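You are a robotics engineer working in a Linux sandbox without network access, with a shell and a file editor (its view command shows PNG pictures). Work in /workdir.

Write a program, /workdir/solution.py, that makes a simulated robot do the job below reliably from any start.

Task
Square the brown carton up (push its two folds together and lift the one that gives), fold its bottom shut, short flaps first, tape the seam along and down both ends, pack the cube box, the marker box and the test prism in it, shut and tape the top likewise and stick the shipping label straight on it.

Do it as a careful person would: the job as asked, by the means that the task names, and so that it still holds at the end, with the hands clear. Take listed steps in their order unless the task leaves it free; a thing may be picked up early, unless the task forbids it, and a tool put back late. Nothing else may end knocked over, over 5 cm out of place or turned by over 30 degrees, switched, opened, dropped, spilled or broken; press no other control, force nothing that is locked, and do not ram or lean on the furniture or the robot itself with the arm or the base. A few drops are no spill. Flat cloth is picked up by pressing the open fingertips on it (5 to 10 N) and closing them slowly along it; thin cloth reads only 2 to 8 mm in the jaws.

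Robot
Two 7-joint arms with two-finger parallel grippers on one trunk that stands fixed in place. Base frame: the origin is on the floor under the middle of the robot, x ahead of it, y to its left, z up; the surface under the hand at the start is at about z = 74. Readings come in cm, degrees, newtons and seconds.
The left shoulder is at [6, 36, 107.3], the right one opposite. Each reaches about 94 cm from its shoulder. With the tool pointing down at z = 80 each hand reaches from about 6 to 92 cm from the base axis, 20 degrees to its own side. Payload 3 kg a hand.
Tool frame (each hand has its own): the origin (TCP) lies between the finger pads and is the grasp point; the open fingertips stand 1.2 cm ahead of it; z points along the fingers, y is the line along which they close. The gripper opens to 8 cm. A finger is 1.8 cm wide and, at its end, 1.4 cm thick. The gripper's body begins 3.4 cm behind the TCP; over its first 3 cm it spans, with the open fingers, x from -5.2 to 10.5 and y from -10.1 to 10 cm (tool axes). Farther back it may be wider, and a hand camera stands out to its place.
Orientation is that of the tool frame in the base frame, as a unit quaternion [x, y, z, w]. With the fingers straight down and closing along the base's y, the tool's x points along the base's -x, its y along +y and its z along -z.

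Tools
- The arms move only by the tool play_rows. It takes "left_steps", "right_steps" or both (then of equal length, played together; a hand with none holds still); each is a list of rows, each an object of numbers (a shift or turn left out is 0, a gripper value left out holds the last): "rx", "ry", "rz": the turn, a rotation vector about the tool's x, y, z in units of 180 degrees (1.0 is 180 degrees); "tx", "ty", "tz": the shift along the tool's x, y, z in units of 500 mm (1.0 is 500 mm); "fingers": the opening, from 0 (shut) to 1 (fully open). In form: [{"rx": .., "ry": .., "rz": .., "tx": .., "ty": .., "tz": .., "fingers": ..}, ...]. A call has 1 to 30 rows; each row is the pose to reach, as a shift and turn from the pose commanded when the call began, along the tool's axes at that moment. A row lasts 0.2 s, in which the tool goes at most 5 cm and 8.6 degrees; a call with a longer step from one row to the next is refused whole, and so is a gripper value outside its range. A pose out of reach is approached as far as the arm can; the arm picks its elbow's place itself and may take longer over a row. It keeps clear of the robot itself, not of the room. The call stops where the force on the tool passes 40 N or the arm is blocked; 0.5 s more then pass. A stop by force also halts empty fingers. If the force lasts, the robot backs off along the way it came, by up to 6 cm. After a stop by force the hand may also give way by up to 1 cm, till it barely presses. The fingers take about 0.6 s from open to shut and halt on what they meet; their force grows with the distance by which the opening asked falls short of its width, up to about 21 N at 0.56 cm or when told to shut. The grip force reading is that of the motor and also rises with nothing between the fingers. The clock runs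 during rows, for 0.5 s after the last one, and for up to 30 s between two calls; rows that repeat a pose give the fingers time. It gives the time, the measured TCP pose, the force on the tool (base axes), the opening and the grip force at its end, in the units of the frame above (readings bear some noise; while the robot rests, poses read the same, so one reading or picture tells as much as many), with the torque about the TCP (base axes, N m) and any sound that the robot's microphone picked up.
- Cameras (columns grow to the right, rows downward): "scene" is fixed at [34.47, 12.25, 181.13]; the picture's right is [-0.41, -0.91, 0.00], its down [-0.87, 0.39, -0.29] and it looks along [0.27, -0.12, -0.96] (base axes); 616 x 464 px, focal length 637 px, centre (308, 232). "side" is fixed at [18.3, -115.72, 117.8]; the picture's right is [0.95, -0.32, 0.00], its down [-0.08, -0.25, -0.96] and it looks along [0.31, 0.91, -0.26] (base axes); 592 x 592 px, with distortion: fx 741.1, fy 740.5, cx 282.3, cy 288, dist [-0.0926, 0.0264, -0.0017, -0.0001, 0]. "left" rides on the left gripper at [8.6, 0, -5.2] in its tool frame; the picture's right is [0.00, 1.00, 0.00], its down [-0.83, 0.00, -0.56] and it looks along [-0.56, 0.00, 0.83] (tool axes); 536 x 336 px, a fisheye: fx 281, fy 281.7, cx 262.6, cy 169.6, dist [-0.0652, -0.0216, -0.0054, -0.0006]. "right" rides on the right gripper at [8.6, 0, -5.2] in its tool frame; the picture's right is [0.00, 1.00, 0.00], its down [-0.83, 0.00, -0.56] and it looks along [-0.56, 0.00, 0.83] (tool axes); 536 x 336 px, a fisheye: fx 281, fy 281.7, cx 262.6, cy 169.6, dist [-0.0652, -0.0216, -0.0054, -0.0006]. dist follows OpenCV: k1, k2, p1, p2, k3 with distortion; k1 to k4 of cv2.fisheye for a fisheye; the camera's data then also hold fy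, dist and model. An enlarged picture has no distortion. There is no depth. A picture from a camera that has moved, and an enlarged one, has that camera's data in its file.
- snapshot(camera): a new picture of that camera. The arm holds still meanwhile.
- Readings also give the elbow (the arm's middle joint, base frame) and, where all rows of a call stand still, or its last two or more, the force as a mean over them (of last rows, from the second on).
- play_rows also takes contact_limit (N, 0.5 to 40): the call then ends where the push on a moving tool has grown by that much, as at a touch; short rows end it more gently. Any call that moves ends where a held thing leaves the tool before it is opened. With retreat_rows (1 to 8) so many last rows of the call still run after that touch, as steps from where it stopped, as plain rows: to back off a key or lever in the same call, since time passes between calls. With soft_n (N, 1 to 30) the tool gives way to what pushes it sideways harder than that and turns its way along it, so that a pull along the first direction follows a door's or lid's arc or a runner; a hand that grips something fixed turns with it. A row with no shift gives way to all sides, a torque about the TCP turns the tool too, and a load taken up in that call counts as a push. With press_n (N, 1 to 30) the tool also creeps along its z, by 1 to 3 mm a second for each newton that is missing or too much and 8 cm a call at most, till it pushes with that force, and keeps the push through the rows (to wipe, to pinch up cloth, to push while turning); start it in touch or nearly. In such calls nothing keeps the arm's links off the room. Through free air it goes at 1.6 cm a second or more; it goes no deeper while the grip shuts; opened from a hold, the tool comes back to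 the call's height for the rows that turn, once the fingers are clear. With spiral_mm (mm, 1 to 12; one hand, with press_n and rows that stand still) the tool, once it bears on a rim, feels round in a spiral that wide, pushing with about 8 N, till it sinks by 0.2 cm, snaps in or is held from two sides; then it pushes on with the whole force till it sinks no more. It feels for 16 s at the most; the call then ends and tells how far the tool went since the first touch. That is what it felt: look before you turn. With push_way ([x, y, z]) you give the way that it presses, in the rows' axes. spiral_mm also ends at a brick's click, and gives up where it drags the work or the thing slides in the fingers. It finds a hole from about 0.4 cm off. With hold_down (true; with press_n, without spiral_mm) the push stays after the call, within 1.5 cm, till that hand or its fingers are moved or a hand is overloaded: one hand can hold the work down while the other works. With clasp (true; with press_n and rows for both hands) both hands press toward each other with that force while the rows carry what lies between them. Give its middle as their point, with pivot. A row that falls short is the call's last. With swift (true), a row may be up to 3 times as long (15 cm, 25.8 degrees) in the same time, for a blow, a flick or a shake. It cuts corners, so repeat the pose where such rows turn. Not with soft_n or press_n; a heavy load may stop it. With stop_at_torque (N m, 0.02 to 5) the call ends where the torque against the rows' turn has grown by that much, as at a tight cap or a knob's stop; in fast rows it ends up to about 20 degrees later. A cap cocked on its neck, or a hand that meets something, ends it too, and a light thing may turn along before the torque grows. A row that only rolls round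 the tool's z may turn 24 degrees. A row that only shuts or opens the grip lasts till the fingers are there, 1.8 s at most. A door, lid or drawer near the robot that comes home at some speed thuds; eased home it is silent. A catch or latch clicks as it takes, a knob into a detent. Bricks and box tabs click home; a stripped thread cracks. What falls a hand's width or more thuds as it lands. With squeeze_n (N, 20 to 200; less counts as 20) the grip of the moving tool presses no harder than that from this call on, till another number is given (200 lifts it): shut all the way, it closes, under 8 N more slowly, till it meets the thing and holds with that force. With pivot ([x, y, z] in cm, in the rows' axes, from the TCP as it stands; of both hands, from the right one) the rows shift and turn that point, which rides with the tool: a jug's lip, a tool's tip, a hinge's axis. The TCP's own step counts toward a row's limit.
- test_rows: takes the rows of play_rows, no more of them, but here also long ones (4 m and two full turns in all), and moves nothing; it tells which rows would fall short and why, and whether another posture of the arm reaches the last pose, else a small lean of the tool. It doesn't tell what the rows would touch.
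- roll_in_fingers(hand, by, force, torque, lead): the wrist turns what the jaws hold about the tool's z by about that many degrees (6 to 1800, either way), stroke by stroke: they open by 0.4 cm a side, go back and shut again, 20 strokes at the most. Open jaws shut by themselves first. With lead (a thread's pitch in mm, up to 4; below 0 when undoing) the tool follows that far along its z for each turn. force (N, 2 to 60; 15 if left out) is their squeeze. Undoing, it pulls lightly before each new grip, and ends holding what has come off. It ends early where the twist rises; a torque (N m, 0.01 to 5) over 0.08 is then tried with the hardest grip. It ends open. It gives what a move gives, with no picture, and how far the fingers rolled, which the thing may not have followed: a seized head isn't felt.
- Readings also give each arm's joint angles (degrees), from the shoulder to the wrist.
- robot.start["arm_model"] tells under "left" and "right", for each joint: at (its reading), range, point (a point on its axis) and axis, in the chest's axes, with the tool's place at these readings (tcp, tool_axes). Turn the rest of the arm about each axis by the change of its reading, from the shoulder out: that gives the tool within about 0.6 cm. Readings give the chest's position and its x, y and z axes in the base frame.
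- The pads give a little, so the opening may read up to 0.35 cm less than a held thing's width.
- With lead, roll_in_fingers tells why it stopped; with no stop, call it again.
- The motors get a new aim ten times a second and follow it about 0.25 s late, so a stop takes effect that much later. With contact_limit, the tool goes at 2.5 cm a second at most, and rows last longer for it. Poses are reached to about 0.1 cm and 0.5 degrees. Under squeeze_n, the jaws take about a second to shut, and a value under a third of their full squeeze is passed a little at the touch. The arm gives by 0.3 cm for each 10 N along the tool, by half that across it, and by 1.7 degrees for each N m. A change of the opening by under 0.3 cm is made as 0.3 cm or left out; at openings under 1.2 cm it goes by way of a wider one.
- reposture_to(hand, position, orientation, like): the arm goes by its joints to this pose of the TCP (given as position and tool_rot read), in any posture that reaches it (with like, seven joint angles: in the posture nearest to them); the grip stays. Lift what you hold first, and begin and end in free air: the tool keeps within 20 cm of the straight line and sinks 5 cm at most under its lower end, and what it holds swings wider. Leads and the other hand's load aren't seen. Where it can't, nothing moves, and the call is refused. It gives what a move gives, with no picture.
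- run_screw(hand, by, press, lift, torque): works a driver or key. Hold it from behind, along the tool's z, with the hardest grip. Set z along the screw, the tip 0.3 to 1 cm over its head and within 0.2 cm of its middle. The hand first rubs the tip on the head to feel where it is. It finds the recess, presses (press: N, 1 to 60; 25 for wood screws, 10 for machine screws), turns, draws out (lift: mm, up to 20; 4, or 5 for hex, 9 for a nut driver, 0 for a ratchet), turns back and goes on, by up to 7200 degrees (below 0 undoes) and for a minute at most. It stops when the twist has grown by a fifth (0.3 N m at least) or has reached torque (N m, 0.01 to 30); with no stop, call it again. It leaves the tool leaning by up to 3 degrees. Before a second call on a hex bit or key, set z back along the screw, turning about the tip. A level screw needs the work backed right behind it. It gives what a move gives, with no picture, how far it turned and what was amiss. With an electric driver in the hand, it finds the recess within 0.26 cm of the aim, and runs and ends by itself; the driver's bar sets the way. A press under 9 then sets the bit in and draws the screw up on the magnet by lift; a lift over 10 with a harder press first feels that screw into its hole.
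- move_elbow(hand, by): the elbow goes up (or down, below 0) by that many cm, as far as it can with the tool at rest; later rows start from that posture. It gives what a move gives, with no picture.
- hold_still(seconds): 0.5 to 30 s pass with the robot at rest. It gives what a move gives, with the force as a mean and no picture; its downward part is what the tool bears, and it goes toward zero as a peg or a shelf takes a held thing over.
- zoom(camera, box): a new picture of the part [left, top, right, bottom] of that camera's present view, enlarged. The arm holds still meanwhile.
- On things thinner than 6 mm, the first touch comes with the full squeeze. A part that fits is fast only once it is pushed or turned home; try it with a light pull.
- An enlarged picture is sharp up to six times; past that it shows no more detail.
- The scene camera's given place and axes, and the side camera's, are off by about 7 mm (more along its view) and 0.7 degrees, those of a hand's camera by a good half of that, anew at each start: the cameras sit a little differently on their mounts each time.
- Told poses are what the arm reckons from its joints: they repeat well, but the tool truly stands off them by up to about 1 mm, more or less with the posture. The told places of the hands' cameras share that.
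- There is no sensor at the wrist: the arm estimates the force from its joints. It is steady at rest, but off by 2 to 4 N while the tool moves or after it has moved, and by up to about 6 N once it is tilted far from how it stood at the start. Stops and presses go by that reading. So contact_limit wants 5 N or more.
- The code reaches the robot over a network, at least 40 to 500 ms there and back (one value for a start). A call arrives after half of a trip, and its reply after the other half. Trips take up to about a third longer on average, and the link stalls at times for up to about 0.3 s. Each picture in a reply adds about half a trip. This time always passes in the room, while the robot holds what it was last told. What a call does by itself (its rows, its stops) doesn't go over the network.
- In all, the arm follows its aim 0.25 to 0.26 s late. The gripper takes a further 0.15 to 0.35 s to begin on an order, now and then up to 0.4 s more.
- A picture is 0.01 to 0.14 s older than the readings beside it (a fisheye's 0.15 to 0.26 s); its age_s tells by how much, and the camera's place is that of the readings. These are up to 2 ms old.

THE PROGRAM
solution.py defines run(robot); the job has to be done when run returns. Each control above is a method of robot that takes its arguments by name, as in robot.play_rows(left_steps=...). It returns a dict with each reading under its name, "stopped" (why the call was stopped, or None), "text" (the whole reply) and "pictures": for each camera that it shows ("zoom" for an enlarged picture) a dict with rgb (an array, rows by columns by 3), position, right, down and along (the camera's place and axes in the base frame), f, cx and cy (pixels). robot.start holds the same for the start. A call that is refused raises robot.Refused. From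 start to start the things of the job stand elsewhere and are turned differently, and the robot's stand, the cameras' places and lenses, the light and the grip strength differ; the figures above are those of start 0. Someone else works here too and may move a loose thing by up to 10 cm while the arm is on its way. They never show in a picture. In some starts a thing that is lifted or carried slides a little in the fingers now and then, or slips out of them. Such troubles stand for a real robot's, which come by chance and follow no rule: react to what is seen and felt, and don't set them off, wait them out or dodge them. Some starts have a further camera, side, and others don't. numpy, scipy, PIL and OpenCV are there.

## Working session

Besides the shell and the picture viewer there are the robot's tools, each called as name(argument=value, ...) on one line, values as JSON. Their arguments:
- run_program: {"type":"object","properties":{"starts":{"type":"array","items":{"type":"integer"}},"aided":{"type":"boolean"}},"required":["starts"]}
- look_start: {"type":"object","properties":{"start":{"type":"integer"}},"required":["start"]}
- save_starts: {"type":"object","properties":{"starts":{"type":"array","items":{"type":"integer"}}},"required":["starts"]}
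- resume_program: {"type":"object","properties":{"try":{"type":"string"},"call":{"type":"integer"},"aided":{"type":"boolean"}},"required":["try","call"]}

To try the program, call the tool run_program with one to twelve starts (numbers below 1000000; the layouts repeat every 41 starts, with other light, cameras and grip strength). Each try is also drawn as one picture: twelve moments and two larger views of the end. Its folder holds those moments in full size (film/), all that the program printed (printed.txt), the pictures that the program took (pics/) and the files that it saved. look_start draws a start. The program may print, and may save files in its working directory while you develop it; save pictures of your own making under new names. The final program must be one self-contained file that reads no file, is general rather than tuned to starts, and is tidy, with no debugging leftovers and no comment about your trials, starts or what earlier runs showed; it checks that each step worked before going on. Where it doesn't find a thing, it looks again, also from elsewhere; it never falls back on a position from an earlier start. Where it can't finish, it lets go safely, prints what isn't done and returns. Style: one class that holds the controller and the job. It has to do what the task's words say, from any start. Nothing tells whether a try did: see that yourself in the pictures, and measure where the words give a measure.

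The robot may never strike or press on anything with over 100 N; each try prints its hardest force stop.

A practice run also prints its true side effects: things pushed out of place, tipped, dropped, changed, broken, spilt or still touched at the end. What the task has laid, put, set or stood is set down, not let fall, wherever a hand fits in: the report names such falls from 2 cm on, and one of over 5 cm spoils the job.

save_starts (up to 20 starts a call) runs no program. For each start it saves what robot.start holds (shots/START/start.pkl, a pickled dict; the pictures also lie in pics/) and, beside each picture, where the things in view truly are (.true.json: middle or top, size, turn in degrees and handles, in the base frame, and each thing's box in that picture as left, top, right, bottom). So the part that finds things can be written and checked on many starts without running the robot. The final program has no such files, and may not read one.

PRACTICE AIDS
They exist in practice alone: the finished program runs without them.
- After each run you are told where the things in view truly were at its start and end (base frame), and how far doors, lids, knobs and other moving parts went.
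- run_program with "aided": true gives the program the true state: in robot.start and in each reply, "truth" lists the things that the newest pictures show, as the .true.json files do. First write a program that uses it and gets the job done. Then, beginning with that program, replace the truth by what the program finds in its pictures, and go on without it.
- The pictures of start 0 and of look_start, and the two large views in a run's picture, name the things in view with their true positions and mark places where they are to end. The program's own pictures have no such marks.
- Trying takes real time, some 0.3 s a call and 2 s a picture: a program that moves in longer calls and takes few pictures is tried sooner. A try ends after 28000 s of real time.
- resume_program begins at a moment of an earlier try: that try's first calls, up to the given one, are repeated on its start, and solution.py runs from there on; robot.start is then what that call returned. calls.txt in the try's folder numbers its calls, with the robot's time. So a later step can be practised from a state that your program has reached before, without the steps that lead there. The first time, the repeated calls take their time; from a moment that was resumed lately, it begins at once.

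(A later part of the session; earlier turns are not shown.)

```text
truly, at the start (base frame, cm): brown carton middle [55.9, -9.0, 74.2], turned -4.0 degrees; cube box middle [46.9, 21.0, 75.5], turned -107.0 degrees; brown carton inside top [55.6, -13.4, 82.3], turned -4.0 degrees; marker box middle [62.2, 13.4, 75.7], turned -163.0 degrees; test prism middle [50.3, 35.9, 75.8], turned -10.0 degrees; shipping label middle [76.1, 15.7, 81.5], turned -118.0 degrees; brown carton back bottom flap middle [71.3, -19.1, 75.1], turned to 0.0 degrees (shut 90.0, open 0.0); brown carton front bottom flap middle [55.3, -18.1, 74.2], turned to 0.0 degrees (shut 90.0, open 0.0); brown carton left bottom flap middle [52.3, -17.5, 74.8], turned to 0.0 degrees (shut 90.0, open 0.0); brown carton right bottom flap middle [74.3, -18.9, 74.5], turned to -0.0 degrees (shut 90.0, open 0.0); red tape gun middle [68.8, -45.8, 76.9], turned -14.0 degrees; brown carton back wall middle [71.9, -10.0, 75.1], turned to 178.0 degrees (shut 90.0, open 0.0); brown carton left wall middle [52.9, -8.8, 74.8], turned to 2.0 degrees (shut 90.0, open 0.0); brown carton left top flap middle [53.5, -0.1, 74.8], turned to 0.0 degrees (shut 90.0, open 0.0); brown carton front top flap middle [56.5, 0.1, 74.2], turned to 0.0 degrees (shut 90.0, open 0.0); brown carton back top flap middle [72.4, -0.9, 75.1], turned to 0.0 degrees (shut 90.0, open 0.0)
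truly, at the end (base frame, cm): brown carton middle [57.3, -14.0, 79.3], turned -73.0 degrees; cube box middle [47.5, -9.3, 76.2], turned 9.0 degrees; brown carton inside top [49.4, -16.4, 74.8], turned -73.0 degrees; marker box middle [49.1, -16.7, 76.2], turned 7.0 degrees; test prism middle [49.0, -16.0, 79.7], turned -81.0 degrees; shipping label middle [53.3, -15.5, 84.5], turned -164.0 degrees; brown carton right top flap middle [51.4, -23.5, 83.9], turned to 90.6 degrees (shut 90.0, open 0.0); brown carton back top flap middle [45.6, -18.0, 84.3], turned to 89.8 degrees (shut 90.0, open 0.0); brown carton left top flap middle [47.6, -9.8, 83.9], turned to 89.9 degrees (shut 90.0, open 0.0); brown carton right wall middle [52.7, -27.3, 79.2], turned to 88.2 degrees (shut 90.0, open 0.0); brown carton back wall middle [41.7, -19.2, 79.2], turned to 91.8 degrees (shut 90.0, open 0.0); brown carton front top flap middle [53.4, -15.2, 84.3], turned to 90.2 degrees (shut 90.0, open 0.0); brown carton left wall middle [46.3, -5.9, 79.2], turned to 88.2 degrees (shut 90.0, open 0.0); brown carton right bottom flap middle [51.4, -23.5, 74.6], turned to 89.7 degrees (shut 90.0, open 0.0)
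truly, parts that move: brown carton back bottom flap turns from 90 (shut) to 0 (open) degrees: 0 at the start, -95.4 to 90.3 on the way, 89.9 at the end; brown carton front bottom flap turns from 90 (shut) to 0 (open) degrees: 0 at the start, -90.3 to 90.4 on the way, 89.9 at the end; brown carton left bottom flap turns from 90 (shut) to 0 (open) degrees: 0 at the start, 0 to 152.2 on the way, 89.7 at the end; brown carton right bottom flap turns from 90 (shut) to 0 (open) degrees: -0 at the start, -0 to 150.9 on the way, 89.7 at the end; brown carton back wall turns from 90 (shut) to 0 (open) degrees: 178 at the start, 45 to 178 on the way, 91.8 at the end; brown carton left wall turns from 90 (shut) to 0 (open) degrees: 2 at the start, 2 to 135 on the way, 88.2 at the end; brown carton left top flap turns from 90 (shut) to 0 (open) degrees: 0 at the start, -0.1 to 139.7 on the way, 89.9 at the end; brown carton front top flap turns from 90 (shut) to 0 (open) degrees: 0 at the start, -91.7 to 90.3 on the way, 90.2 at the end
FAILED in label call 497: on
    skew = self.label_skew()
  File "solution.py", line 2418, in label_skew
    s = CartonJob.label_skew(self); t = self.T["shipping label"]
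  File "solution.py", line 2245, in label_skew
    values, agree = fit(views, [self.filled_mask(view, "white") for view in views],
                                ~~~~~~~~~~~~~~~~^^^^^^^^^^^^^^^
TypeError: CartonJob.filled_mask() missing 1 required positional argument: 'gap'

done: survey 11, room 46, square 66, stand 93, splay 103, short 131, long 144, tape 203, turn 234, pack 323, short2 355, long2 385, tape2 460

start 66: the program ran to its end; ended at 1220 s after 511 calls; force stops 0; side effects: none; picture: runs/081_start66/film.png
truly, at the start (base frame, cm): brown carton middle [69.0, -5.4, 74.2], turned -93.0 degrees; cube box middle [69.8, 15.1, 75.5], turned -119.0 degrees; brown carton inside top [64.5, -5.2, 82.3], turned -93.0 degrees; marker box middle [69.2, 36.0, 75.7], turned -111.0 degrees; test prism middle [62.7, 25.4, 75.8], turned -104.0 degrees; shipping label middle [84.6, 22.3, 81.5], turned -83.0 degrees; brown carton back bottom flap middle [59.1, -20.9, 75.1], turned to 0.0 degrees (shut 90.0, open 0.0); brown carton back wall middle [68.2, -21.4, 75.1], turned to 178.0 degrees (shut 90.0, open 0.0); brown carton right bottom flap middle [59.3, -24.0, 74.5], turned to -0.0 degrees (shut 90.0, open 0.0); brown carton right wall middle [68.1, -24.4, 74.5], turned to 2.0 degrees (shut 90.0, open 0.0); brown carton back top flap middle [77.3, -21.8, 75.1], turned to 0.0 degrees (shut 90.0, open 0.0); brown carton right top flap middle [76.8, -24.8, 74.5], turned to -0.0 degrees (shut 90.0, open 0.0); brown carton front bottom flap middle [59.8, -5.0, 74.2], turned to 0.0 degrees (shut 90.0, open 0.0); label feeder middle [87.2, 22.6, 77.7], turned -83.0 degrees; brown carton left bottom flap middle [60.4, -2.0, 74.8], turned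 to 0.0 degrees (shut 90.0, open 0.0); brown carton left wall middle [69.1, -2.4, 74.8], turned to 2.0 degrees (shut 90.0, open 0.0)
truly, at the end (base frame, cm): brown carton middle [63.4, -11.0, 79.2], turned -74.0 degrees; cube box middle [53.9, -6.3, 76.2], turned -173.0 degrees; brown carton inside top [55.5, -13.3, 74.8], turned -74.0 degrees; marker box middle [55.3, -13.6, 76.2], turned -174.0 degrees; test prism middle [55.1, -12.7, 79.7], turned -84.0 degrees; shipping label middle [59.4, -12.5, 84.5], turned -164.0 degrees; brown carton right top flap middle [57.5, -20.4, 83.9], turned to 90.7 degrees (shut 90.0, open 0.0); brown carton back top flap middle [51.7, -14.9, 84.3], turned to 89.9 degrees (shut 90.0, open 0.0); brown carton left top flap middle [53.7, -6.6, 83.9], turned to 90.0 degrees (shut 90.0, open 0.0); brown carton right wall middle [58.7, -24.3, 79.2], turned to 88.1 degrees (shut 90.0, open 0.0); brown carton front top flap middle [59.5, -12.1, 84.3], turned to 90.3 degrees (shut 90.0, open 0.0); brown carton back wall middle [47.8, -16.0, 79.2], turned to 91.9 degrees (shut 90.0, open 0.0); brown carton left wall middle [52.5, -2.8, 79.2], turned to 88.1 degrees (shut 90.0, open 0.0); brown carton right bottom flap middle [57.5, -20.4, 74.5], turned to 89.7 degrees (shut 90.0, open 0.0); brown carton back bottom flap middle [51.7, -14.9, 74.2], turned to 90.0 degrees (shut 90.0, open 0.0)
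truly, parts that move: brown carton back bottom flap turns from 90 (shut) to 0 (open) degrees: 0 at the start, -94.1 to 90.3 on the way, 90 at the end; brown carton back wall turns from 90 (shut) to 0 (open) degrees: 178 at the start, 45 to 178 on the way, 91.9 at the end; brown carton right bottom flap turns from 90 (shut) to 0 (open) degrees: -0 at the start, -0.1 to 152 on the way, 89.7 at the end; brown carton right wall turns from 90 (shut) to 0 (open) degrees: 2 at the start, 2 to 135 on the way, 88.1 at the end; brown carton back top flap turns from 90 (shut) to 0 (open) degrees: 0 at the start, -88.8 to 90.3 on the way, 89.9 at the end; brown carton right top flap turns from 90 (shut) to 0 (open) degrees: -0 at the start, -4.8 to 150.8 on the way, 90.7 at the end; brown carton front bottom flap turns from 90 (shut) to 0 (open) degrees: 0 at the start, -90.4 to 90.3 on the way, 90 at the end; brown carton left bottom flap turns from 90 (shut) to 0 (open) degrees: 0 at the start, 0 to 151.8 on the way, 89.7 at the end
!! 281 the marker box slipped out of the hand: stopped in row 6 (left hand): the held thing left the tool; the commanded pose is now the measured one
STOPPED 281 in take_item: the marker box slipped out of the hand
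FAILED in label call 511: on
    skew = self.label_skew()
  File "solution.py", line 2418, in label_skew
    s = CartonJob.label_skew(self); t = self.T["shipping label"]
  File "solution.py", line 2245, in label_skew
    values, agree = fit(views, [self.filled_mask(view, "white") for view in views],
                                ~~~~~~~~~~~~~~~~^^^^^^^^^^^^^^^
TypeError: CartonJob.filled_mask() missing 1 required positional argument: 'gap'

done: survey 11, room 41, square 57, stand 74, splay 84, short 112, long 128, tape 191, turn 237, pack 337, short2 369, long2 404, tape2 472

start 67: the program ran to its end; ended at 1207 s after 484 calls; force stops 0; side effects: none; picture: runs/081_start67/film.png
truly, at the start (base frame, cm): brown carton middle [54.2, -5.0, 74.2], turned -71.0 degrees; cube box middle [47.4, 27.4, 75.5], turned 82.0 degrees; brown carton inside top [50.0, -6.4, 82.3], turned -71.0 degrees; marker box middle [57.4, 19.4, 75.7], turned 60.0 degrees; test prism middle [56.4, 33.8, 75.8], turned -153.0 degrees; shipping label middle [73.1, 18.6, 81.5], turned -108.0 degrees; brown carton back wall middle [59.3, -20.2, 75.1], turned to 178.0 degrees (shut 90.0, open 0.0); brown carton back top flap middle [67.9, -17.3, 75.1], turned to 0.0 degrees (shut 90.0, open 0.0); brown carton left wall middle [53.2, -2.2, 74.8], turned to 2.0 degrees (shut 90.0, open 0.0); brown carton right wall middle [60.2, -23.0, 74.5], turned to 2.0 degrees (shut 90.0, open 0.0); brown carton front top flap middle [62.8, -2.1, 74.2], turned to 0.0 degrees (shut 90.0, open 0.0); brown carton left top flap middle [61.5, 0.6, 74.8], turned to 0.0 degrees (shut 90.0, open 0.0); brown carton right top flap middle [68.5, -20.2, 74.5], turned to -0.0 degrees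 (shut 90.0, open 0.0); brown carton back bottom flap middle [50.6, -23.1, 75.1], turned to 0.0 degrees (shut 90.0, open 0.0); brown carton front bottom flap middle [45.5, -7.9, 74.2], turned to 0.0 degrees (shut 90.0, open 0.0); brown carton left bottom flap middle [44.9, -4.9, 74.8], turned to 0.0 degrees (shut 90.0, open 0.0)
truly, at the end (base frame, cm): brown carton middle [58.6, -13.2, 79.3], turned -73.0 degrees; cube box middle [47.8, -8.1, 76.2], turned -162.0 degrees; brown carton inside top [50.8, -15.6, 74.8], turned -73.0 degrees; marker box middle [50.0, -16.1, 76.2], turned -173.0 degrees; test prism middle [50.1, -15.9, 79.7], turned -83.0 degrees; shipping label middle [54.5, -14.5, 84.5], turned -164.0 degrees; brown carton right top flap middle [52.8, -22.7, 83.9], turned to 89.9 degrees (shut 90.0, open 0.0); brown carton back top flap middle [47.0, -17.2, 84.3], turned to 89.9 degrees (shut 90.0, open 0.0); brown carton left top flap middle [48.9, -9.0, 83.9], turned to 89.9 degrees (shut 90.0, open 0.0); brown carton left wall middle [47.7, -5.1, 79.2], turned to 88.1 degrees (shut 90.0, open 0.0); brown carton right wall middle [54.1, -26.5, 79.2], turned to 88.1 degrees (shut 90.0, open 0.0); brown carton back wall middle [43.1, -18.4, 79.2], turned to 91.9 degrees (shut 90.0, open 0.0); brown carton front top flap middle [54.7, -14.4, 84.3], turned to 90.2 degrees (shut 90.0, open 0.0); brown carton right bottom flap middle [52.8, -22.7, 74.6], turned to 89.7 degrees (shut 90.0, open 0.0)
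truly, parts that move: brown carton back wall turns from 90 (shut) to 0 (open) degrees: 178 at the start, 45 to 178 on the way, 91.9 at the end; brown carton back top flap turns from 90 (shut) to 0 (open) degrees: 0 at the start, -89.5 to 90.3 on the way, 89.9 at the end; brown carton left wall turns from 90 (shut) to 0 (open) degrees: 2 at the start, 2 to 135 on the way, 88.1 at the end; brown carton right wall turns from 90 (shut) to 0 (open) degrees: 2 at the start, 2 to 135 on the way, 88.1 at the end; brown carton front top flap turns from 90 (shut) to 0 (open) degrees: 0 at the start, -92.6 to 90.3 on the way, 90.2 at the end; brown carton left top flap turns from 90 (shut) to 0 (open) degrees: 0 at the start, 0 to 139.4 on the way, 89.9 at the end; brown carton right top flap turns from 90 (shut) to 0 (open) degrees: -0 at the start, -3 to 148.7 on the way, 89.9 at the end; brown carton back bottom flap turns from 90 (shut) to 0 (open) degrees: 0 at the start, -94.5 to 90.3 on the way, 89.9 at the end
FAILED in label call 484: on
    skew = self.label_skew()
  File "solution.py", line 2418, in label_skew
    s = CartonJob.label_skew(self); t = self.T["shipping label"]
  File "solution.py", line 2245, in label_skew
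    values, agree = fit(views, [self.filled_mask(view, "white") for view in views],
                                ~~~~~~~~~~~~~~~~^^^^^^^^^^^^^^^
TypeError: CartonJob.filled_mask() missing 1 required positional argument: 'gap'

done: survey 11, room 31, square 50, stand 77, splay 87, short 115, long 129, tape 196, turn 227, pack 318, short2 349, long2 379, tape2 446

start 68: the program ran to its end; ended at 1281 s after 540 calls; force stops 0; side effects: none; picture: runs/081_start68/film.png
truly, at the start (base frame, cm): brown carton middle [67.6, -6.3, 74.2], turned -67.0 degrees; cube box middle [52.2, 9.4, 75.5], turned -179.0 degrees; brown carton inside top [63.5, -8.0, 82.3], turned -67.0 degrees; marker box middle [68.8, 17.2, 75.7], turned -71.0 degrees; test prism middle [53.2, 21.9, 75.8], turned 24.0 degrees; shipping label middle [77.8, 27.3, 81.5], turned -85.0 degrees; brown carton left bottom flap middle [58.4, -6.8, 74.8], turned to 0.0 degrees (shut 90.0, open 0.0); brown carton front bottom flap middle [59.2, -9.8, 74.2], turned to 0.0 degrees (shut 90.0, open 0.0); brown carton back bottom flap middle [65.3, -24.5, 75.1], turned to 0.0 degrees (shut 90.0, open 0.0); brown carton left wall middle [66.5, -3.5, 74.8], turned to 2.0 degrees (shut 90.0, open 0.0); brown carton right bottom flap middle [66.9, -27.2, 74.5], turned to -0.0 degrees (shut 90.0, open 0.0); brown carton back wall middle [73.8, -21.0, 75.1], turned to 178.0 degrees (shut 90.0, open 0.0); brown carton right wall middle [74.9, -23.8, 74.5], turned to 2.0 degrees (shut 90.0, open 0.0); label feeder middle [80.4, 27.5, 77.7], turned -85.0 degrees; brown carton left top flap middle [74.5, -0.1, 74.8], turned to 0.0 degrees (shut 90.0, open 0.0); brown carton front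 top flap middle [76.1, -2.8, 74.2], turned to 0.0 degrees (shut 90.0, open 0.0)
truly, at the end (base frame, cm): brown carton middle [63.2, -10.7, 79.3], turned -70.0 degrees; cube box middle [52.6, -6.1, 76.2], turned 19.0 degrees; brown carton inside top [55.5, -13.4, 74.8], turned -70.0 degrees; marker box middle [55.0, -13.8, 76.1], turned -169.0 degrees; test prism middle [55.0, -13.1, 79.6], turned 101.0 degrees; shipping label middle [59.4, -12.4, 84.5], turned -161.0 degrees; brown carton back top flap middle [51.7, -15.3, 84.3], turned to 89.9 degrees (shut 90.0, open 0.0); brown carton right top flap middle [57.8, -20.4, 83.9], turned to 89.9 degrees (shut 90.0, open 0.0); brown carton left top flap middle [53.2, -6.9, 83.9], turned to 89.9 degrees (shut 90.0, open 0.0); brown carton left wall middle [51.8, -3.2, 79.2], turned to 88.2 degrees (shut 90.0, open 0.0); brown carton back wall middle [47.9, -16.7, 79.2], turned to 91.8 degrees (shut 90.0, open 0.0); brown carton right wall middle [59.3, -24.2, 79.2], turned to 88.2 degrees (shut 90.0, open 0.0); brown carton front top flap middle [59.3, -12.1, 84.3], turned to 90.2 degrees (shut 90.0, open 0.0)
truly, parts that move: brown carton left bottom flap turns from 90 (shut) to 0 (open) degrees: 0 at the start, 0 to 150.4 on the way, 89.7 at the end; brown carton front bottom flap turns from 90 (shut) to 0 (open) degrees: 0 at the start, -90.1 to 90.3 on the way, 89.9 at the end; brown carton back bottom flap turns from 90 (shut) to 0 (open) degrees: 0 at the start, -93 to 90.3 on the way, 89.9 at the end; brown carton left wall turns from 90 (shut) to 0 (open) degrees: 2 at the start, 2 to 135 on the way, 88.2 at the end; brown carton right bottom flap turns from 90 (shut) to 0 (open) degrees: -0 at the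 start, -0 to 152.5 on the way, 89.7 at the end; brown carton back wall turns from 90 (shut) to 0 (open) degrees: 178 at the start, 45 to 178 on the way, 91.8 at the end; brown carton right wall turns from 90 (shut) to 0 (open) degrees: 2 at the start, 2 to 135 on the way, 88.2 at the end; brown carton left top flap turns from 90 (shut) to 0 (open) degrees: 0 at the start, 0 to 139.5 on the way, 89.9 at the end
STOPPED 310 in take_item: a move was stopped (stopped in row 8 (left hand): the force on the tool changed by as much as was asked; the commanded pose now lies on the row's line
FAILED in label call 540: on
    skew = self.label_skew()
  File "solution.py", line 2418, in label_skew
    s = CartonJob.label_skew(self); t = self.T["shipping label"]
  File "solution.py", line 2245, in label_skew
    values, agree = fit(views, [self.filled_mask(view, "white") for view in views],
                                ~~~~~~~~~~~~~~~~^^^^^^^^^^^^^^^
TypeError: CartonJob.filled_mask() missing 1 required positional argument: 'gap'

done: survey 11, room 45, square 62, stand 90, splay 100, short 129, long 144, tape 207, turn 250, pack 375, short2 406, long2 438, tape2 502

start 69: the program ran to its end; ended at 1343 s after 537 calls; force stops 0; side effects: none; picture: runs/081_start69/film.png
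truly, at the start (base frame, cm): brown carton middle [49.1, -13.5, 74.2], turned -57.0 degrees; cube box middle [69.3, 2.4, 75.5], turned -80.0 degrees; brown carton inside top [45.3, -16.0, 82.3], turned -57.0 degrees; marker box middle [50.7, 10.6, 75.7], turned 60.0 degrees; test prism middle [46.1, 31.1, 75.8], turned 76.0 degrees; shipping label middle [71.2, 22.0, 81.5], turned -74.0 degrees; brown carton back bottom flap middle [50.1, -31.9, 75.1], turned to 0.0 degrees (shut 90.0, open 0.0); brown carton back wall middle [57.7, -27.0, 75.1], turned to 178.0 degrees (shut 90.0, open 0.0); brown carton front bottom flap middle [41.4, -18.5, 74.2], turned to 0.0 degrees (shut 90.0, open 0.0); brown carton right bottom flap middle [52.0, -34.3, 74.5], turned to -0.0 degrees (shut 90.0, open 0.0); brown carton left bottom flap middle [40.1, -15.8, 74.8], turned to 0.0 degrees (shut 90.0, open 0.0); brown carton left wall middle [47.4, -11.0, 74.8], turned to 2.0 degrees (shut 90.0, open 0.0); brown carton back top flap middle [65.4, -22.0, 75.1], turned to 0.0 degrees (shut 90.0, open 0.0); brown carton front top flap middle [56.7, -8.6, 74.2], turned to 0.0 degrees (shut 90.0, open 0.0); brown carton left top flap middle [54.8, -6.3, 74.8], turned to 0.0 degrees (shut 90.0, open 0.0); label feeder middle [73.7, 22.7, 77.7], turned -74.0 degrees
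truly, at the end (base frame, cm): brown carton middle [58.7, -16.4, 79.2], turned -78.0 degrees; cube box middle [49.5, -10.6, 76.2], turned -174.0 degrees; brown carton inside top [50.7, -18.1, 74.8], turned -78.0 degrees; marker box middle [50.0, -18.6, 76.3], turned 1.0 degrees; test prism middle [49.0, -19.9, 79.7], turned 93.0 degrees; shipping label middle [54.3, -17.0, 84.5], turned -168.0 degrees; brown carton right top flap middle [52.2, -25.2, 83.9], turned to 89.9 degrees (shut 90.0, open 0.0); brown carton back top flap middle [46.7, -19.3, 84.3], turned to 89.9 degrees (shut 90.0, open 0.0); brown carton right wall middle [53.1, -29.2, 79.2], turned to 88.8 degrees (shut 90.0, open 0.0); brown carton left top flap middle [49.3, -11.3, 83.9], turned to 89.9 degrees (shut 90.0, open 0.0); brown carton front top flap middle [54.7, -17.2, 84.3], turned to 90.2 degrees (shut 90.0, open 0.0); brown carton back wall middle [42.8, -20.2, 79.2], turned to 91.2 degrees (shut 90.0, open 0.0); brown carton left wall middle [48.3, -7.4, 79.2], turned to 88.8 degrees (shut 90.0, open 0.0); brown carton right bottom flap middle [52.2, -25.2, 74.5], turned to 89.7 degrees (shut 90.0, open 0.0); brown carton back bottom flap middle [46.7, -19.3, 74.2], turned to 90.0 degrees (shut 90.0, open 0.0)
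truly, parts that move: brown carton back bottom flap turns from 90 (shut) to 0 (open) degrees: 0 at the start, -95.7 to 90.3 on the way, 90 at the end; brown carton back wall turns from 90 (shut) to 0 (open) degrees: 178 at the start, 45 to 178 on the way, 91.2 at the end; brown carton front bottom flap turns from 90 (shut) to 0 (open) degrees: 0 at the start, -90 to 90.4 on the way, 90 at the end; brown carton right bottom flap turns from 90 (shut) to 0 (open) degrees: -0 at the start, -0 to 151.3 on the way, 89.7 at the end; brown carton left bottom flap turns from 90 (shut) to 0 (open) degrees: 0 at the start, 0 to 152.1 on the way, 89.7 at the end; brown carton left wall turns from 90 (shut) to 0 (open) degrees: 2 at the start, 2 to 135 on the way, 88.8 at the end; brown carton back top flap turns from 90 (shut) to 0 (open) degrees: 0 at the start, -88.9 to 90.3 on the way, 89.9 at the end; brown carton front top flap turns from 90 (shut) to 0 (open) degrees: 0 at the start, -93.2 to 90.3 on the way, 90.2 at the end
STOPPED 257 in stow_item: a move was stopped (stopped in row 28 (left hand): the force on the tool changed by as much as was asked; the commanded pose now lies on the row's lin
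STOPPED 429 in lay_tape: the tape does not take on the first half
FAILED in label call 537: on
    skew = self.label_skew()
  File "solution.py", line 2418, in label_skew
    s = CartonJob.label_skew(self); t = self.T["shipping label"]
  File "solution.py", line 2245, in label_skew
    values, agree = fit(views, [self.filled_mask(view, "white") for view in views],
                                ~~~~~~~~~~~~~~~~^^^^^^^^^^^^^^^
TypeError: CartonJob.filled_mask() missing 1 required positional argument: 'gap'

done: survey 11, room 31, square 49, stand 74, splay 84, short 113, long 126, tape 190, turn 222, pack 340, short2 371, long2 386, tape2 503

start 70: the program ran to its end; ended at 1288 s after 493 calls; force stops 0; side effects: none; picture: runs/081_start70/film.png
truly, at the start (base frame, cm): brown carton middle [62.5, -7.0, 74.2], turned -90.0 degrees; cube box middle [51.3, 20.0, 75.5], turned 0.0 degrees; brown carton inside top [58.0, -7.0, 82.3], turned -90.0 degrees; marker box middle [59.9, 20.8, 75.7], turned -80.0 degrees; test prism middle [53.2, 33.4, 75.8], turned -51.0 degrees; shipping label middle [78.0, 20.0, 81.5], turned -90.0 degrees; brown carton back bottom flap middle [53.4, -23.0, 75.1], turned to 0.0 degrees (shut 90.0, open 0.0); brown carton right bottom flap middle [53.8, -26.0, 74.5], turned to -0.0 degrees (shut 90.0, open 0.0); brown carton back wall middle [62.5, -23.0, 75.1], turned to 178.0 degrees (shut 90.0, open 0.0); brown carton right wall middle [62.5, -26.0, 74.5], turned to 2.0 degrees (shut 90.0, open 0.0); brown carton front bottom flap middle [53.4, -7.0, 74.2], turned to 0.0 degrees (shut 90.0, open 0.0); brown carton left bottom flap middle [53.8, -4.0, 74.8], turned to 0.0 degrees (shut 90.0, open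 0.0); brown carton left wall middle [62.5, -4.0, 74.8], turned to 2.0 degrees (shut 90.0, open 0.0); brown carton back top flap middle [71.6, -23.0, 75.1], turned to 0.0 degrees (shut 90.0, open 0.0); brown carton right top flap middle [71.2, -26.0, 74.5], turned to -0.0 degrees (shut 90.0, open 0.0); brown carton front top flap middle [71.6, -7.0, 74.2], turned to 0.0 degrees (shut 90.0, open 0.0)
truly, at the end (base frame, cm): brown carton middle [60.0, -10.9, 79.3], turned -72.0 degrees; cube box middle [49.7, -6.2, 76.2], turned 16.0 degrees; brown carton inside top [52.2, -13.4, 74.8], turned -72.0 degrees; marker box middle [51.8, -13.8, 76.2], turned -172.0 degrees; test prism middle [51.8, -13.3, 79.7], turned -79.0 degrees; shipping label middle [56.1, -12.5, 84.5], turned -162.0 degrees; brown carton right top flap middle [54.4, -20.5, 83.9], turned to 89.9 degrees (shut 90.0, open 0.0); brown carton back top flap middle [48.5, -15.2, 84.3], turned to 89.9 degrees (shut 90.0, open 0.0); brown carton left top flap middle [50.2, -6.9, 83.9], turned to 89.9 degrees (shut 90.0, open 0.0); brown carton left wall middle [48.8, -3.0, 79.2], turned to 88.2 degrees (shut 90.0, open 0.0); brown carton right wall middle [55.8, -24.3, 79.2], turned to 88.2 degrees (shut 90.0, open 0.0); brown carton back wall middle [44.6, -16.4, 79.2], turned to 91.8 degrees (shut 90.0, open 0.0); brown carton front top flap middle [56.1, -12.1, 84.3], turned to 90.2 degrees (shut 90.0, open 0.0); brown carton right bottom flap middle [54.4, -20.5, 74.6], turned to 89.7 degrees (shut 90.0, open 0.0)
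truly, parts that move: brown carton back bottom flap turns from 90 (shut) to 0 (open) degrees: 0 at the start, -93.7 to 90.3 on the way, 89.9 at the end; brown carton right bottom flap turns from 90 (shut) to 0 (open) degrees: -0 at the start, -0 to 151.5 on the way, 89.7 at the end; brown carton back wall turns from 90 (shut) to 0 (open) degrees: 178 at the start, 45 to 178 on the way, 91.8 at the end; brown carton right wall turns from 90 (shut) to 0 (open) degrees: 2 at the start, 2 to 135 on the way, 88.2 at the end; brown carton front bottom flap turns from 90 (shut) to 0 (open) degrees: 0 at the start, -90.7 to 90.3 on the way, 89.9 at the end; brown carton left bottom flap turns from 90 (shut) to 0 (open) degrees: 0 at the start, 0 to 150.3 on the way, 89.7 at the end; brown carton left wall turns from 90 (shut) to 0 (open) degrees: 2 at the start, 2 to 135 on the way, 88.2 at the end; brown carton back top flap turns from 90 (shut) to 0 (open) degrees: 0 at the start, -89.6 to 90.3 on the way, 89.9 at the end
STOPPED 277 in take_item: the marker box is not in the hand
FAILED in label call 493: on
    skew = self.label_skew()
  File "solution.py", line 2418, in label_skew
    s = CartonJob.label_skew(self); t = self.T["shipping label"]
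  File "solution.py", line 2245, in label_skew
    values, agree = fit(views, [self.filled_mask(view, "white") for view in views],
                                ~~~~~~~~~~~~~~~~^^^^^^^^^^^^^^^
TypeError: CartonJob.filled_mask() missing 1 required positional argument: 'gap'

done: survey 11, room 42, square 58, stand 71, splay 81, short 109, long 123, tape 186, turn 229, pack 332, short2 362, long2 392, tape2 454

start 72: the program ran to its end; ended at 1245 s after 483 calls; force stops 0; side effects: none; picture: runs/081_start72/film.png
truly, at the start (base frame, cm): cube box middle [54.1, 41.5, 75.5], turned 13.0 degrees; brown carton inside top [65.1, 6.2, 82.3], turned -130.0 degrees; marker box middle [69.3, 41.9, 75.7], turned 150.0 degrees; test prism middle [59.1, 27.6, 75.8], turned 8.0 degrees; shipping label middle [73.0, 30.0, 81.5], turned -90.0 degrees; brown carton left wall middle [70.4, 5.7, 74.8], turned to 2.0 degrees (shut 90.0, open 0.0); brown carton back wall middle [58.2, -8.9, 75.1], turned to 178.0 degrees (shut 90.0, open 0.0); brown carton front top flap middle [75.5, -2.5, 74.2], turned to 0.0 degrees (shut 90.0, open 0.0); brown carton left top flap middle [77.1, 0.1, 74.8], turned to 0.0 degrees (shut 90.0, open 0.0); brown carton back top flap middle [65.2, -14.8, 75.1], turned to 0.0 degrees (shut 90.0, open 0.0); brown carton front bottom flap middle [61.5, 9.2, 74.2], turned to 0.0 degrees (shut 90.0, open 0.0); brown carton left bottom flap middle [63.7, 11.3, 74.8], turned to 0.0 degrees (shut 90.0, open 0.0); brown carton right wall middle [56.3, -11.2, 74.5], turned to 2.0 degrees (shut 90.0, open 0.0); brown carton back bottom flap middle [51.2, -3.0, 75.1], turned to 0.0 degrees (shut 90.0, open 0.0); brown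 carton right top flap middle [63.0, -16.8, 74.5], turned to -0.0 degrees (shut 90.0, open 0.0); brown carton right bottom flap middle [49.6, -5.6, 74.5], turned to -0.0 degrees (shut 90.0, open 0.0)
truly, at the end (base frame, cm): brown carton middle [59.3, -14.0, 79.3], turned -74.0 degrees; cube box middle [49.6, -8.6, 76.2], turned 13.0 degrees; brown carton inside top [51.4, -16.2, 74.8], turned -74.0 degrees; marker box middle [50.8, -16.6, 76.2], turned 5.0 degrees; test prism middle [50.3, -16.5, 79.7], turned 97.0 degrees; shipping label middle [55.4, -14.9, 84.5], turned -165.0 degrees; brown carton right top flap middle [53.3, -23.3, 83.9], turned to 89.9 degrees (shut 90.0, open 0.0); brown carton back top flap middle [47.6, -17.8, 84.3], turned to 89.9 degrees (shut 90.0, open 0.0); brown carton left top flap middle [49.7, -9.5, 83.9], turned to 89.9 degrees (shut 90.0, open 0.0); brown carton right wall middle [54.5, -27.2, 79.2], turned to 88.1 degrees (shut 90.0, open 0.0); brown carton back wall middle [43.7, -18.8, 79.2], turned to 91.9 degrees (shut 90.0, open 0.0); brown carton left wall middle [48.5, -5.6, 79.2], turned to 88.1 degrees (shut 90.0, open 0.0); brown carton front top flap middle [55.4, -15.1, 84.3], turned to 90.2 degrees (shut 90.0, open 0.0); brown carton right bottom flap middle [53.3, -23.3, 74.6], turned to 89.7 degrees (shut 90.0, open 0.0)
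truly, parts that move: brown carton left wall turns from 90 (shut) to 0 (open) degrees: 2 at the start, 2 to 135 on the way, 88.1 at the end; brown carton back wall turns from 90 (shut) to 0 (open) degrees: 178 at the start, 45 to 178 on the way, 91.9 at the end; brown carton front top flap turns from 90 (shut) to 0 (open) degrees: 0 at the start, -93.4 to 90.3 on the way, 90.2 at the end; brown carton left top flap turns from 90 (shut) to 0 (open) degrees: 0 at the start, 0 to 139.4 on the way, 89.9 at the end; brown carton back top flap turns from 90 (shut) to 0 (open) degrees: 0 at the start, -88.7 to 90.3 on the way, 89.9 at the end; brown carton front bottom flap turns from 90 (shut) to 0 (open) degrees: 0 at the start, -90.1 to 90.3 on the way, 89.9 at the end; brown carton left bottom flap turns from 90 (shut) to 0 (open) degrees: 0 at the start, 0 to 150.6 on the way, 89.7 at the end; brown carton right wall turns from 90 (shut) to 0 (open) degrees: 2 at the start, 2 to 135 on the way, 88.1 at the end
FAILED in label call 483: on
    skew = self.label_skew()
  File "solution.py", line 2418, in label_skew
    s = CartonJob.label_skew(self); t = self.T["shipping label"]
  File "solution.py", line 2245, in label_skew
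    values, agree = fit(views, [self.filled_mask(view, "white") for view in views],
                                ~~~~~~~~~~~~~~~~^^^^^^^^^^^^^^^
TypeError: CartonJob.filled_mask() missing 1 required positional argument: 'gap'

done: survey 11, room 44, square 60, stand 75, splay 85, short 115, long 129, tape 196, turn 228, pack 322, short2 353, long2 383, tape2 445
```

```bash
cd /workdir; grep -n "filled_mask" src/*.py; cat src/i_label.py; python -c "import pyflakes; print('pyflakes')" 2>&1 | tail -1; python -c "import pylint; print('pylint')" 2>&1 | tail -1
```

```text
src/d_look.py:81:    def filled_mask(view, colours, gap):
src/d_look.py:96:            mask = self.filled_mask(top, colours, 1) * (top.hidden < 0.5)
src/d_look.py:106:            masks = [self.filled_mask(part, colours, int(55 / radius)) for part in parts]
src/i_label.py:98:        values, agree = fit(views, [self.filled_mask(view, "white") for view in views],

    # ------------------------------------------------------------ the label

    @staticmethod
    def label_poses(label, level, camera, points):
        """The tool's poses at the free end of a label that lies, or is to lie, at that place and level.

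        Each point gives how far in from that end and how high the lower pad's edge is, the dip and the opening.
        """
        end, poses = label.at + level * Z + label.u * LABEL_LENGTH / 2, []
        for inward, up, dip, opening in points:
            along, across = -label.u * cos(dip) - Z * sin(dip), Z * cos(dip) - label.u * sin(dip)
            position = end - label.u * inward + Z * up - TIP * along + across * opening / 2
            poses.append((position, frame(along, x=camera * label.v), opening))
        return poses

    def label_place(self):
        """Where the leaflet shows the label: on one long flap, in line with the seam."""
        return place(*(self.carton.at + 4.1 * self.carton.v)[:2], self.carton.yaw + 180)

    def peeling(self, camera, far=False):
        """The way to pinch the label and peel it back; at the end of the arm's reach, more upward than back."""
        upward = ((4.5, 5.6, 45, 0), (5, 8.5, 42, 0), (1, 17, 45, 0))
        off = upward if far else ((5, 5.6, 55, 0), (7, 9, 60, 0), (7, 20, 60, 0))
        return self.label_poses(self.label, FEEDER_HEIGHT, camera, (
            (-4, 6, 35, 3.5), (-1.5, -1.5, 35, 3.5), (1.6, -1.5, 35, 3.5), (1.6, -0.8, 35, 3.5),
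            *((1.9, 1.1, 35, opening) for opening in (3.5, 2.6, 1.7, 0)),
            (3, 2.8, 45, 0), *off))

    def laying(self, camera):
        return self.label_poses(self.label_place(), LID, camera, (
            (4.9, 13, 45, 0), (4.9, 8.2, 45, 0), (4.9, 7.4, 45, 0), (3.7, 5.6, 45, 0), (2.9, 4, 47, 0),
            (2.1, 1.5, 50, 0), (2.1, 1.5, 50, 2), (-1.5, 1.7, 55, 2), (-4, 4, 60, 2), (-12, 14, 70, 2)))

    def look_at_feeder(self):
        """The label on its feeder, seen from close by or else from the lookouts; None if it isn't there."""
        label = self.label
        poses = [(label.at + off * label.u + 26 * Z, frame(leaning(label.u, lean), x=label.u))
                 for off, lean in ((10, 5), (15, 15), (21, 25))]
        self.prepare(self.first_in_reach([{"left": [pose]} for pose in poses]))
        self.grip(left=8)
        return self.find_label([self.picture("left")]) or self.find_label(self.lookout_views())

    def take_label(self):
        """Pinch the label's free end and peel it off the feeder."""
        label = self.look_at_feeder()
        if label is None:
            raise RuntimeError("the label is not on its feeder")
        self.note_label(label)
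        styles = [(side, far) for side in (1, -1) for far in (False, True)]
        costs = [self.plan(left=self.peeling(side, far))[0] + self.plan(left=self.laying(side))[0] + 10 * far
                 for side, far in styles]
        self.label_side, far = styles[np.argmin(costs)]
        path = self.peeling(self.label_side, far)
        self.prepare({"left": path})
        self.move(step=1.5, left=path[:2])
        self.move(step=0.4, left=path[2:8])
        self.grip(left=0)
        self.carry("left", "label", [((x, 0, z), 2.4) for x in (-2, 2) for z in (1.5, 5.5, 9)])
        self.move(step=0.6, swing=3, left=path[8:-1])
        self.move(step=2, left=path[-1:])

    def dab(self, along, height, opening, lean=0.0):
        """The right fingertips over the label's place, that far from its middle toward its free end."""
        label = self.label_place()
        axes = frame(leaning(-label.u, lean), x=-label.u)
        return label.at + label.u * along + Z * (LID + height) - axes @ (0.9 * (lean > 0), 0, TIP), axes, opening

    def stick_label(self):
        """Roll the label down from its far end, and hold it there while the fingers let go."""
        left = self.laying(self.label_side)
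        hold = [self.dab(along, height, 2.5, 22) for along, height in ((-17, 10), (-3.8, 1.5), (-3.8, -0.5), (-3.8, 3))]
        self.prepare(joined({"left": left[:6]}, {"right": hold[:3]}, {"left": left[6:]}))
        self.move(step=1.5, left=left[1:2])
        self.move(step=0.4, left=left[2:6])
        self.move(step=1.5, right=hold[1:2])
        self.move(step=0.4, right=hold[2:3])
        self.carry("left")
        self.move(step=0.3, left=left[6:8])
        self.move(step=1.5, left=left[8:])
        self.move(step=1.5, right=hold[3:])

    def press_label(self):
        """Press the label on all over; by dabs, as a stroke would drag the carton."""
        path = [self.dab(along, height, opening) for opening in (0.6, 4.2) for along in np.linspace(-4.7, 4.7, 6)
                for height in (1, -0.5, -0.5, -0.5, 1)]
        path = [shifted(path[0], 3 * Z), *path, shifted(path[-1], 10 * Z)]
        self.prepare({"right": path})
        self.move(step=0.8, right=path)

    def label_skew(self):
        """By how much the label on the carton is turned from the seam."""
        goal = self.label_place()
        self.things["label"] = [block(goal.at + LID * Z, goal.axes, (LABEL_LENGTH + 2, LABEL_WIDTH + 2, 0.2))]
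        self.look_at_upright(SHUT, SHUT)
        goal, shape = self.label_place(), [LABEL_SHAPE[0] + (LID - FEEDER_HEIGHT) * Z]
        views = [close_up(view, goal.at + LID * Z, 11) for view in self.lookout_views(goal.at + LID * Z, 12)]
        values, agree = fit(views, [self.filled_mask(view, "white") for view in views],
                            lambda values, _: standing_at(shape, *values), (*goal.at[:2], goal.yaw), (5, 5, 20))
        if agree < 0.5:
            raise Unseen("the label is not to be seen on the carton")
        return wrap(values[2] - goal.yaw)

    def put_label_on(self):
        for _ in range(3):
            if (self.held["left"] or self.attempt(self.take_label)) and self.attempt(self.stick_label):
                break
        self.attempt(self.press_label)
        skew = self.label_skew()
        if abs(skew) > 6:
            raise RuntimeError(f"the label is askew by {abs(skew):.0f} degrees")
ModuleNotFoundError: No module named 'pyflakes'
ModuleNotFoundError: No module named 'pylint'
```

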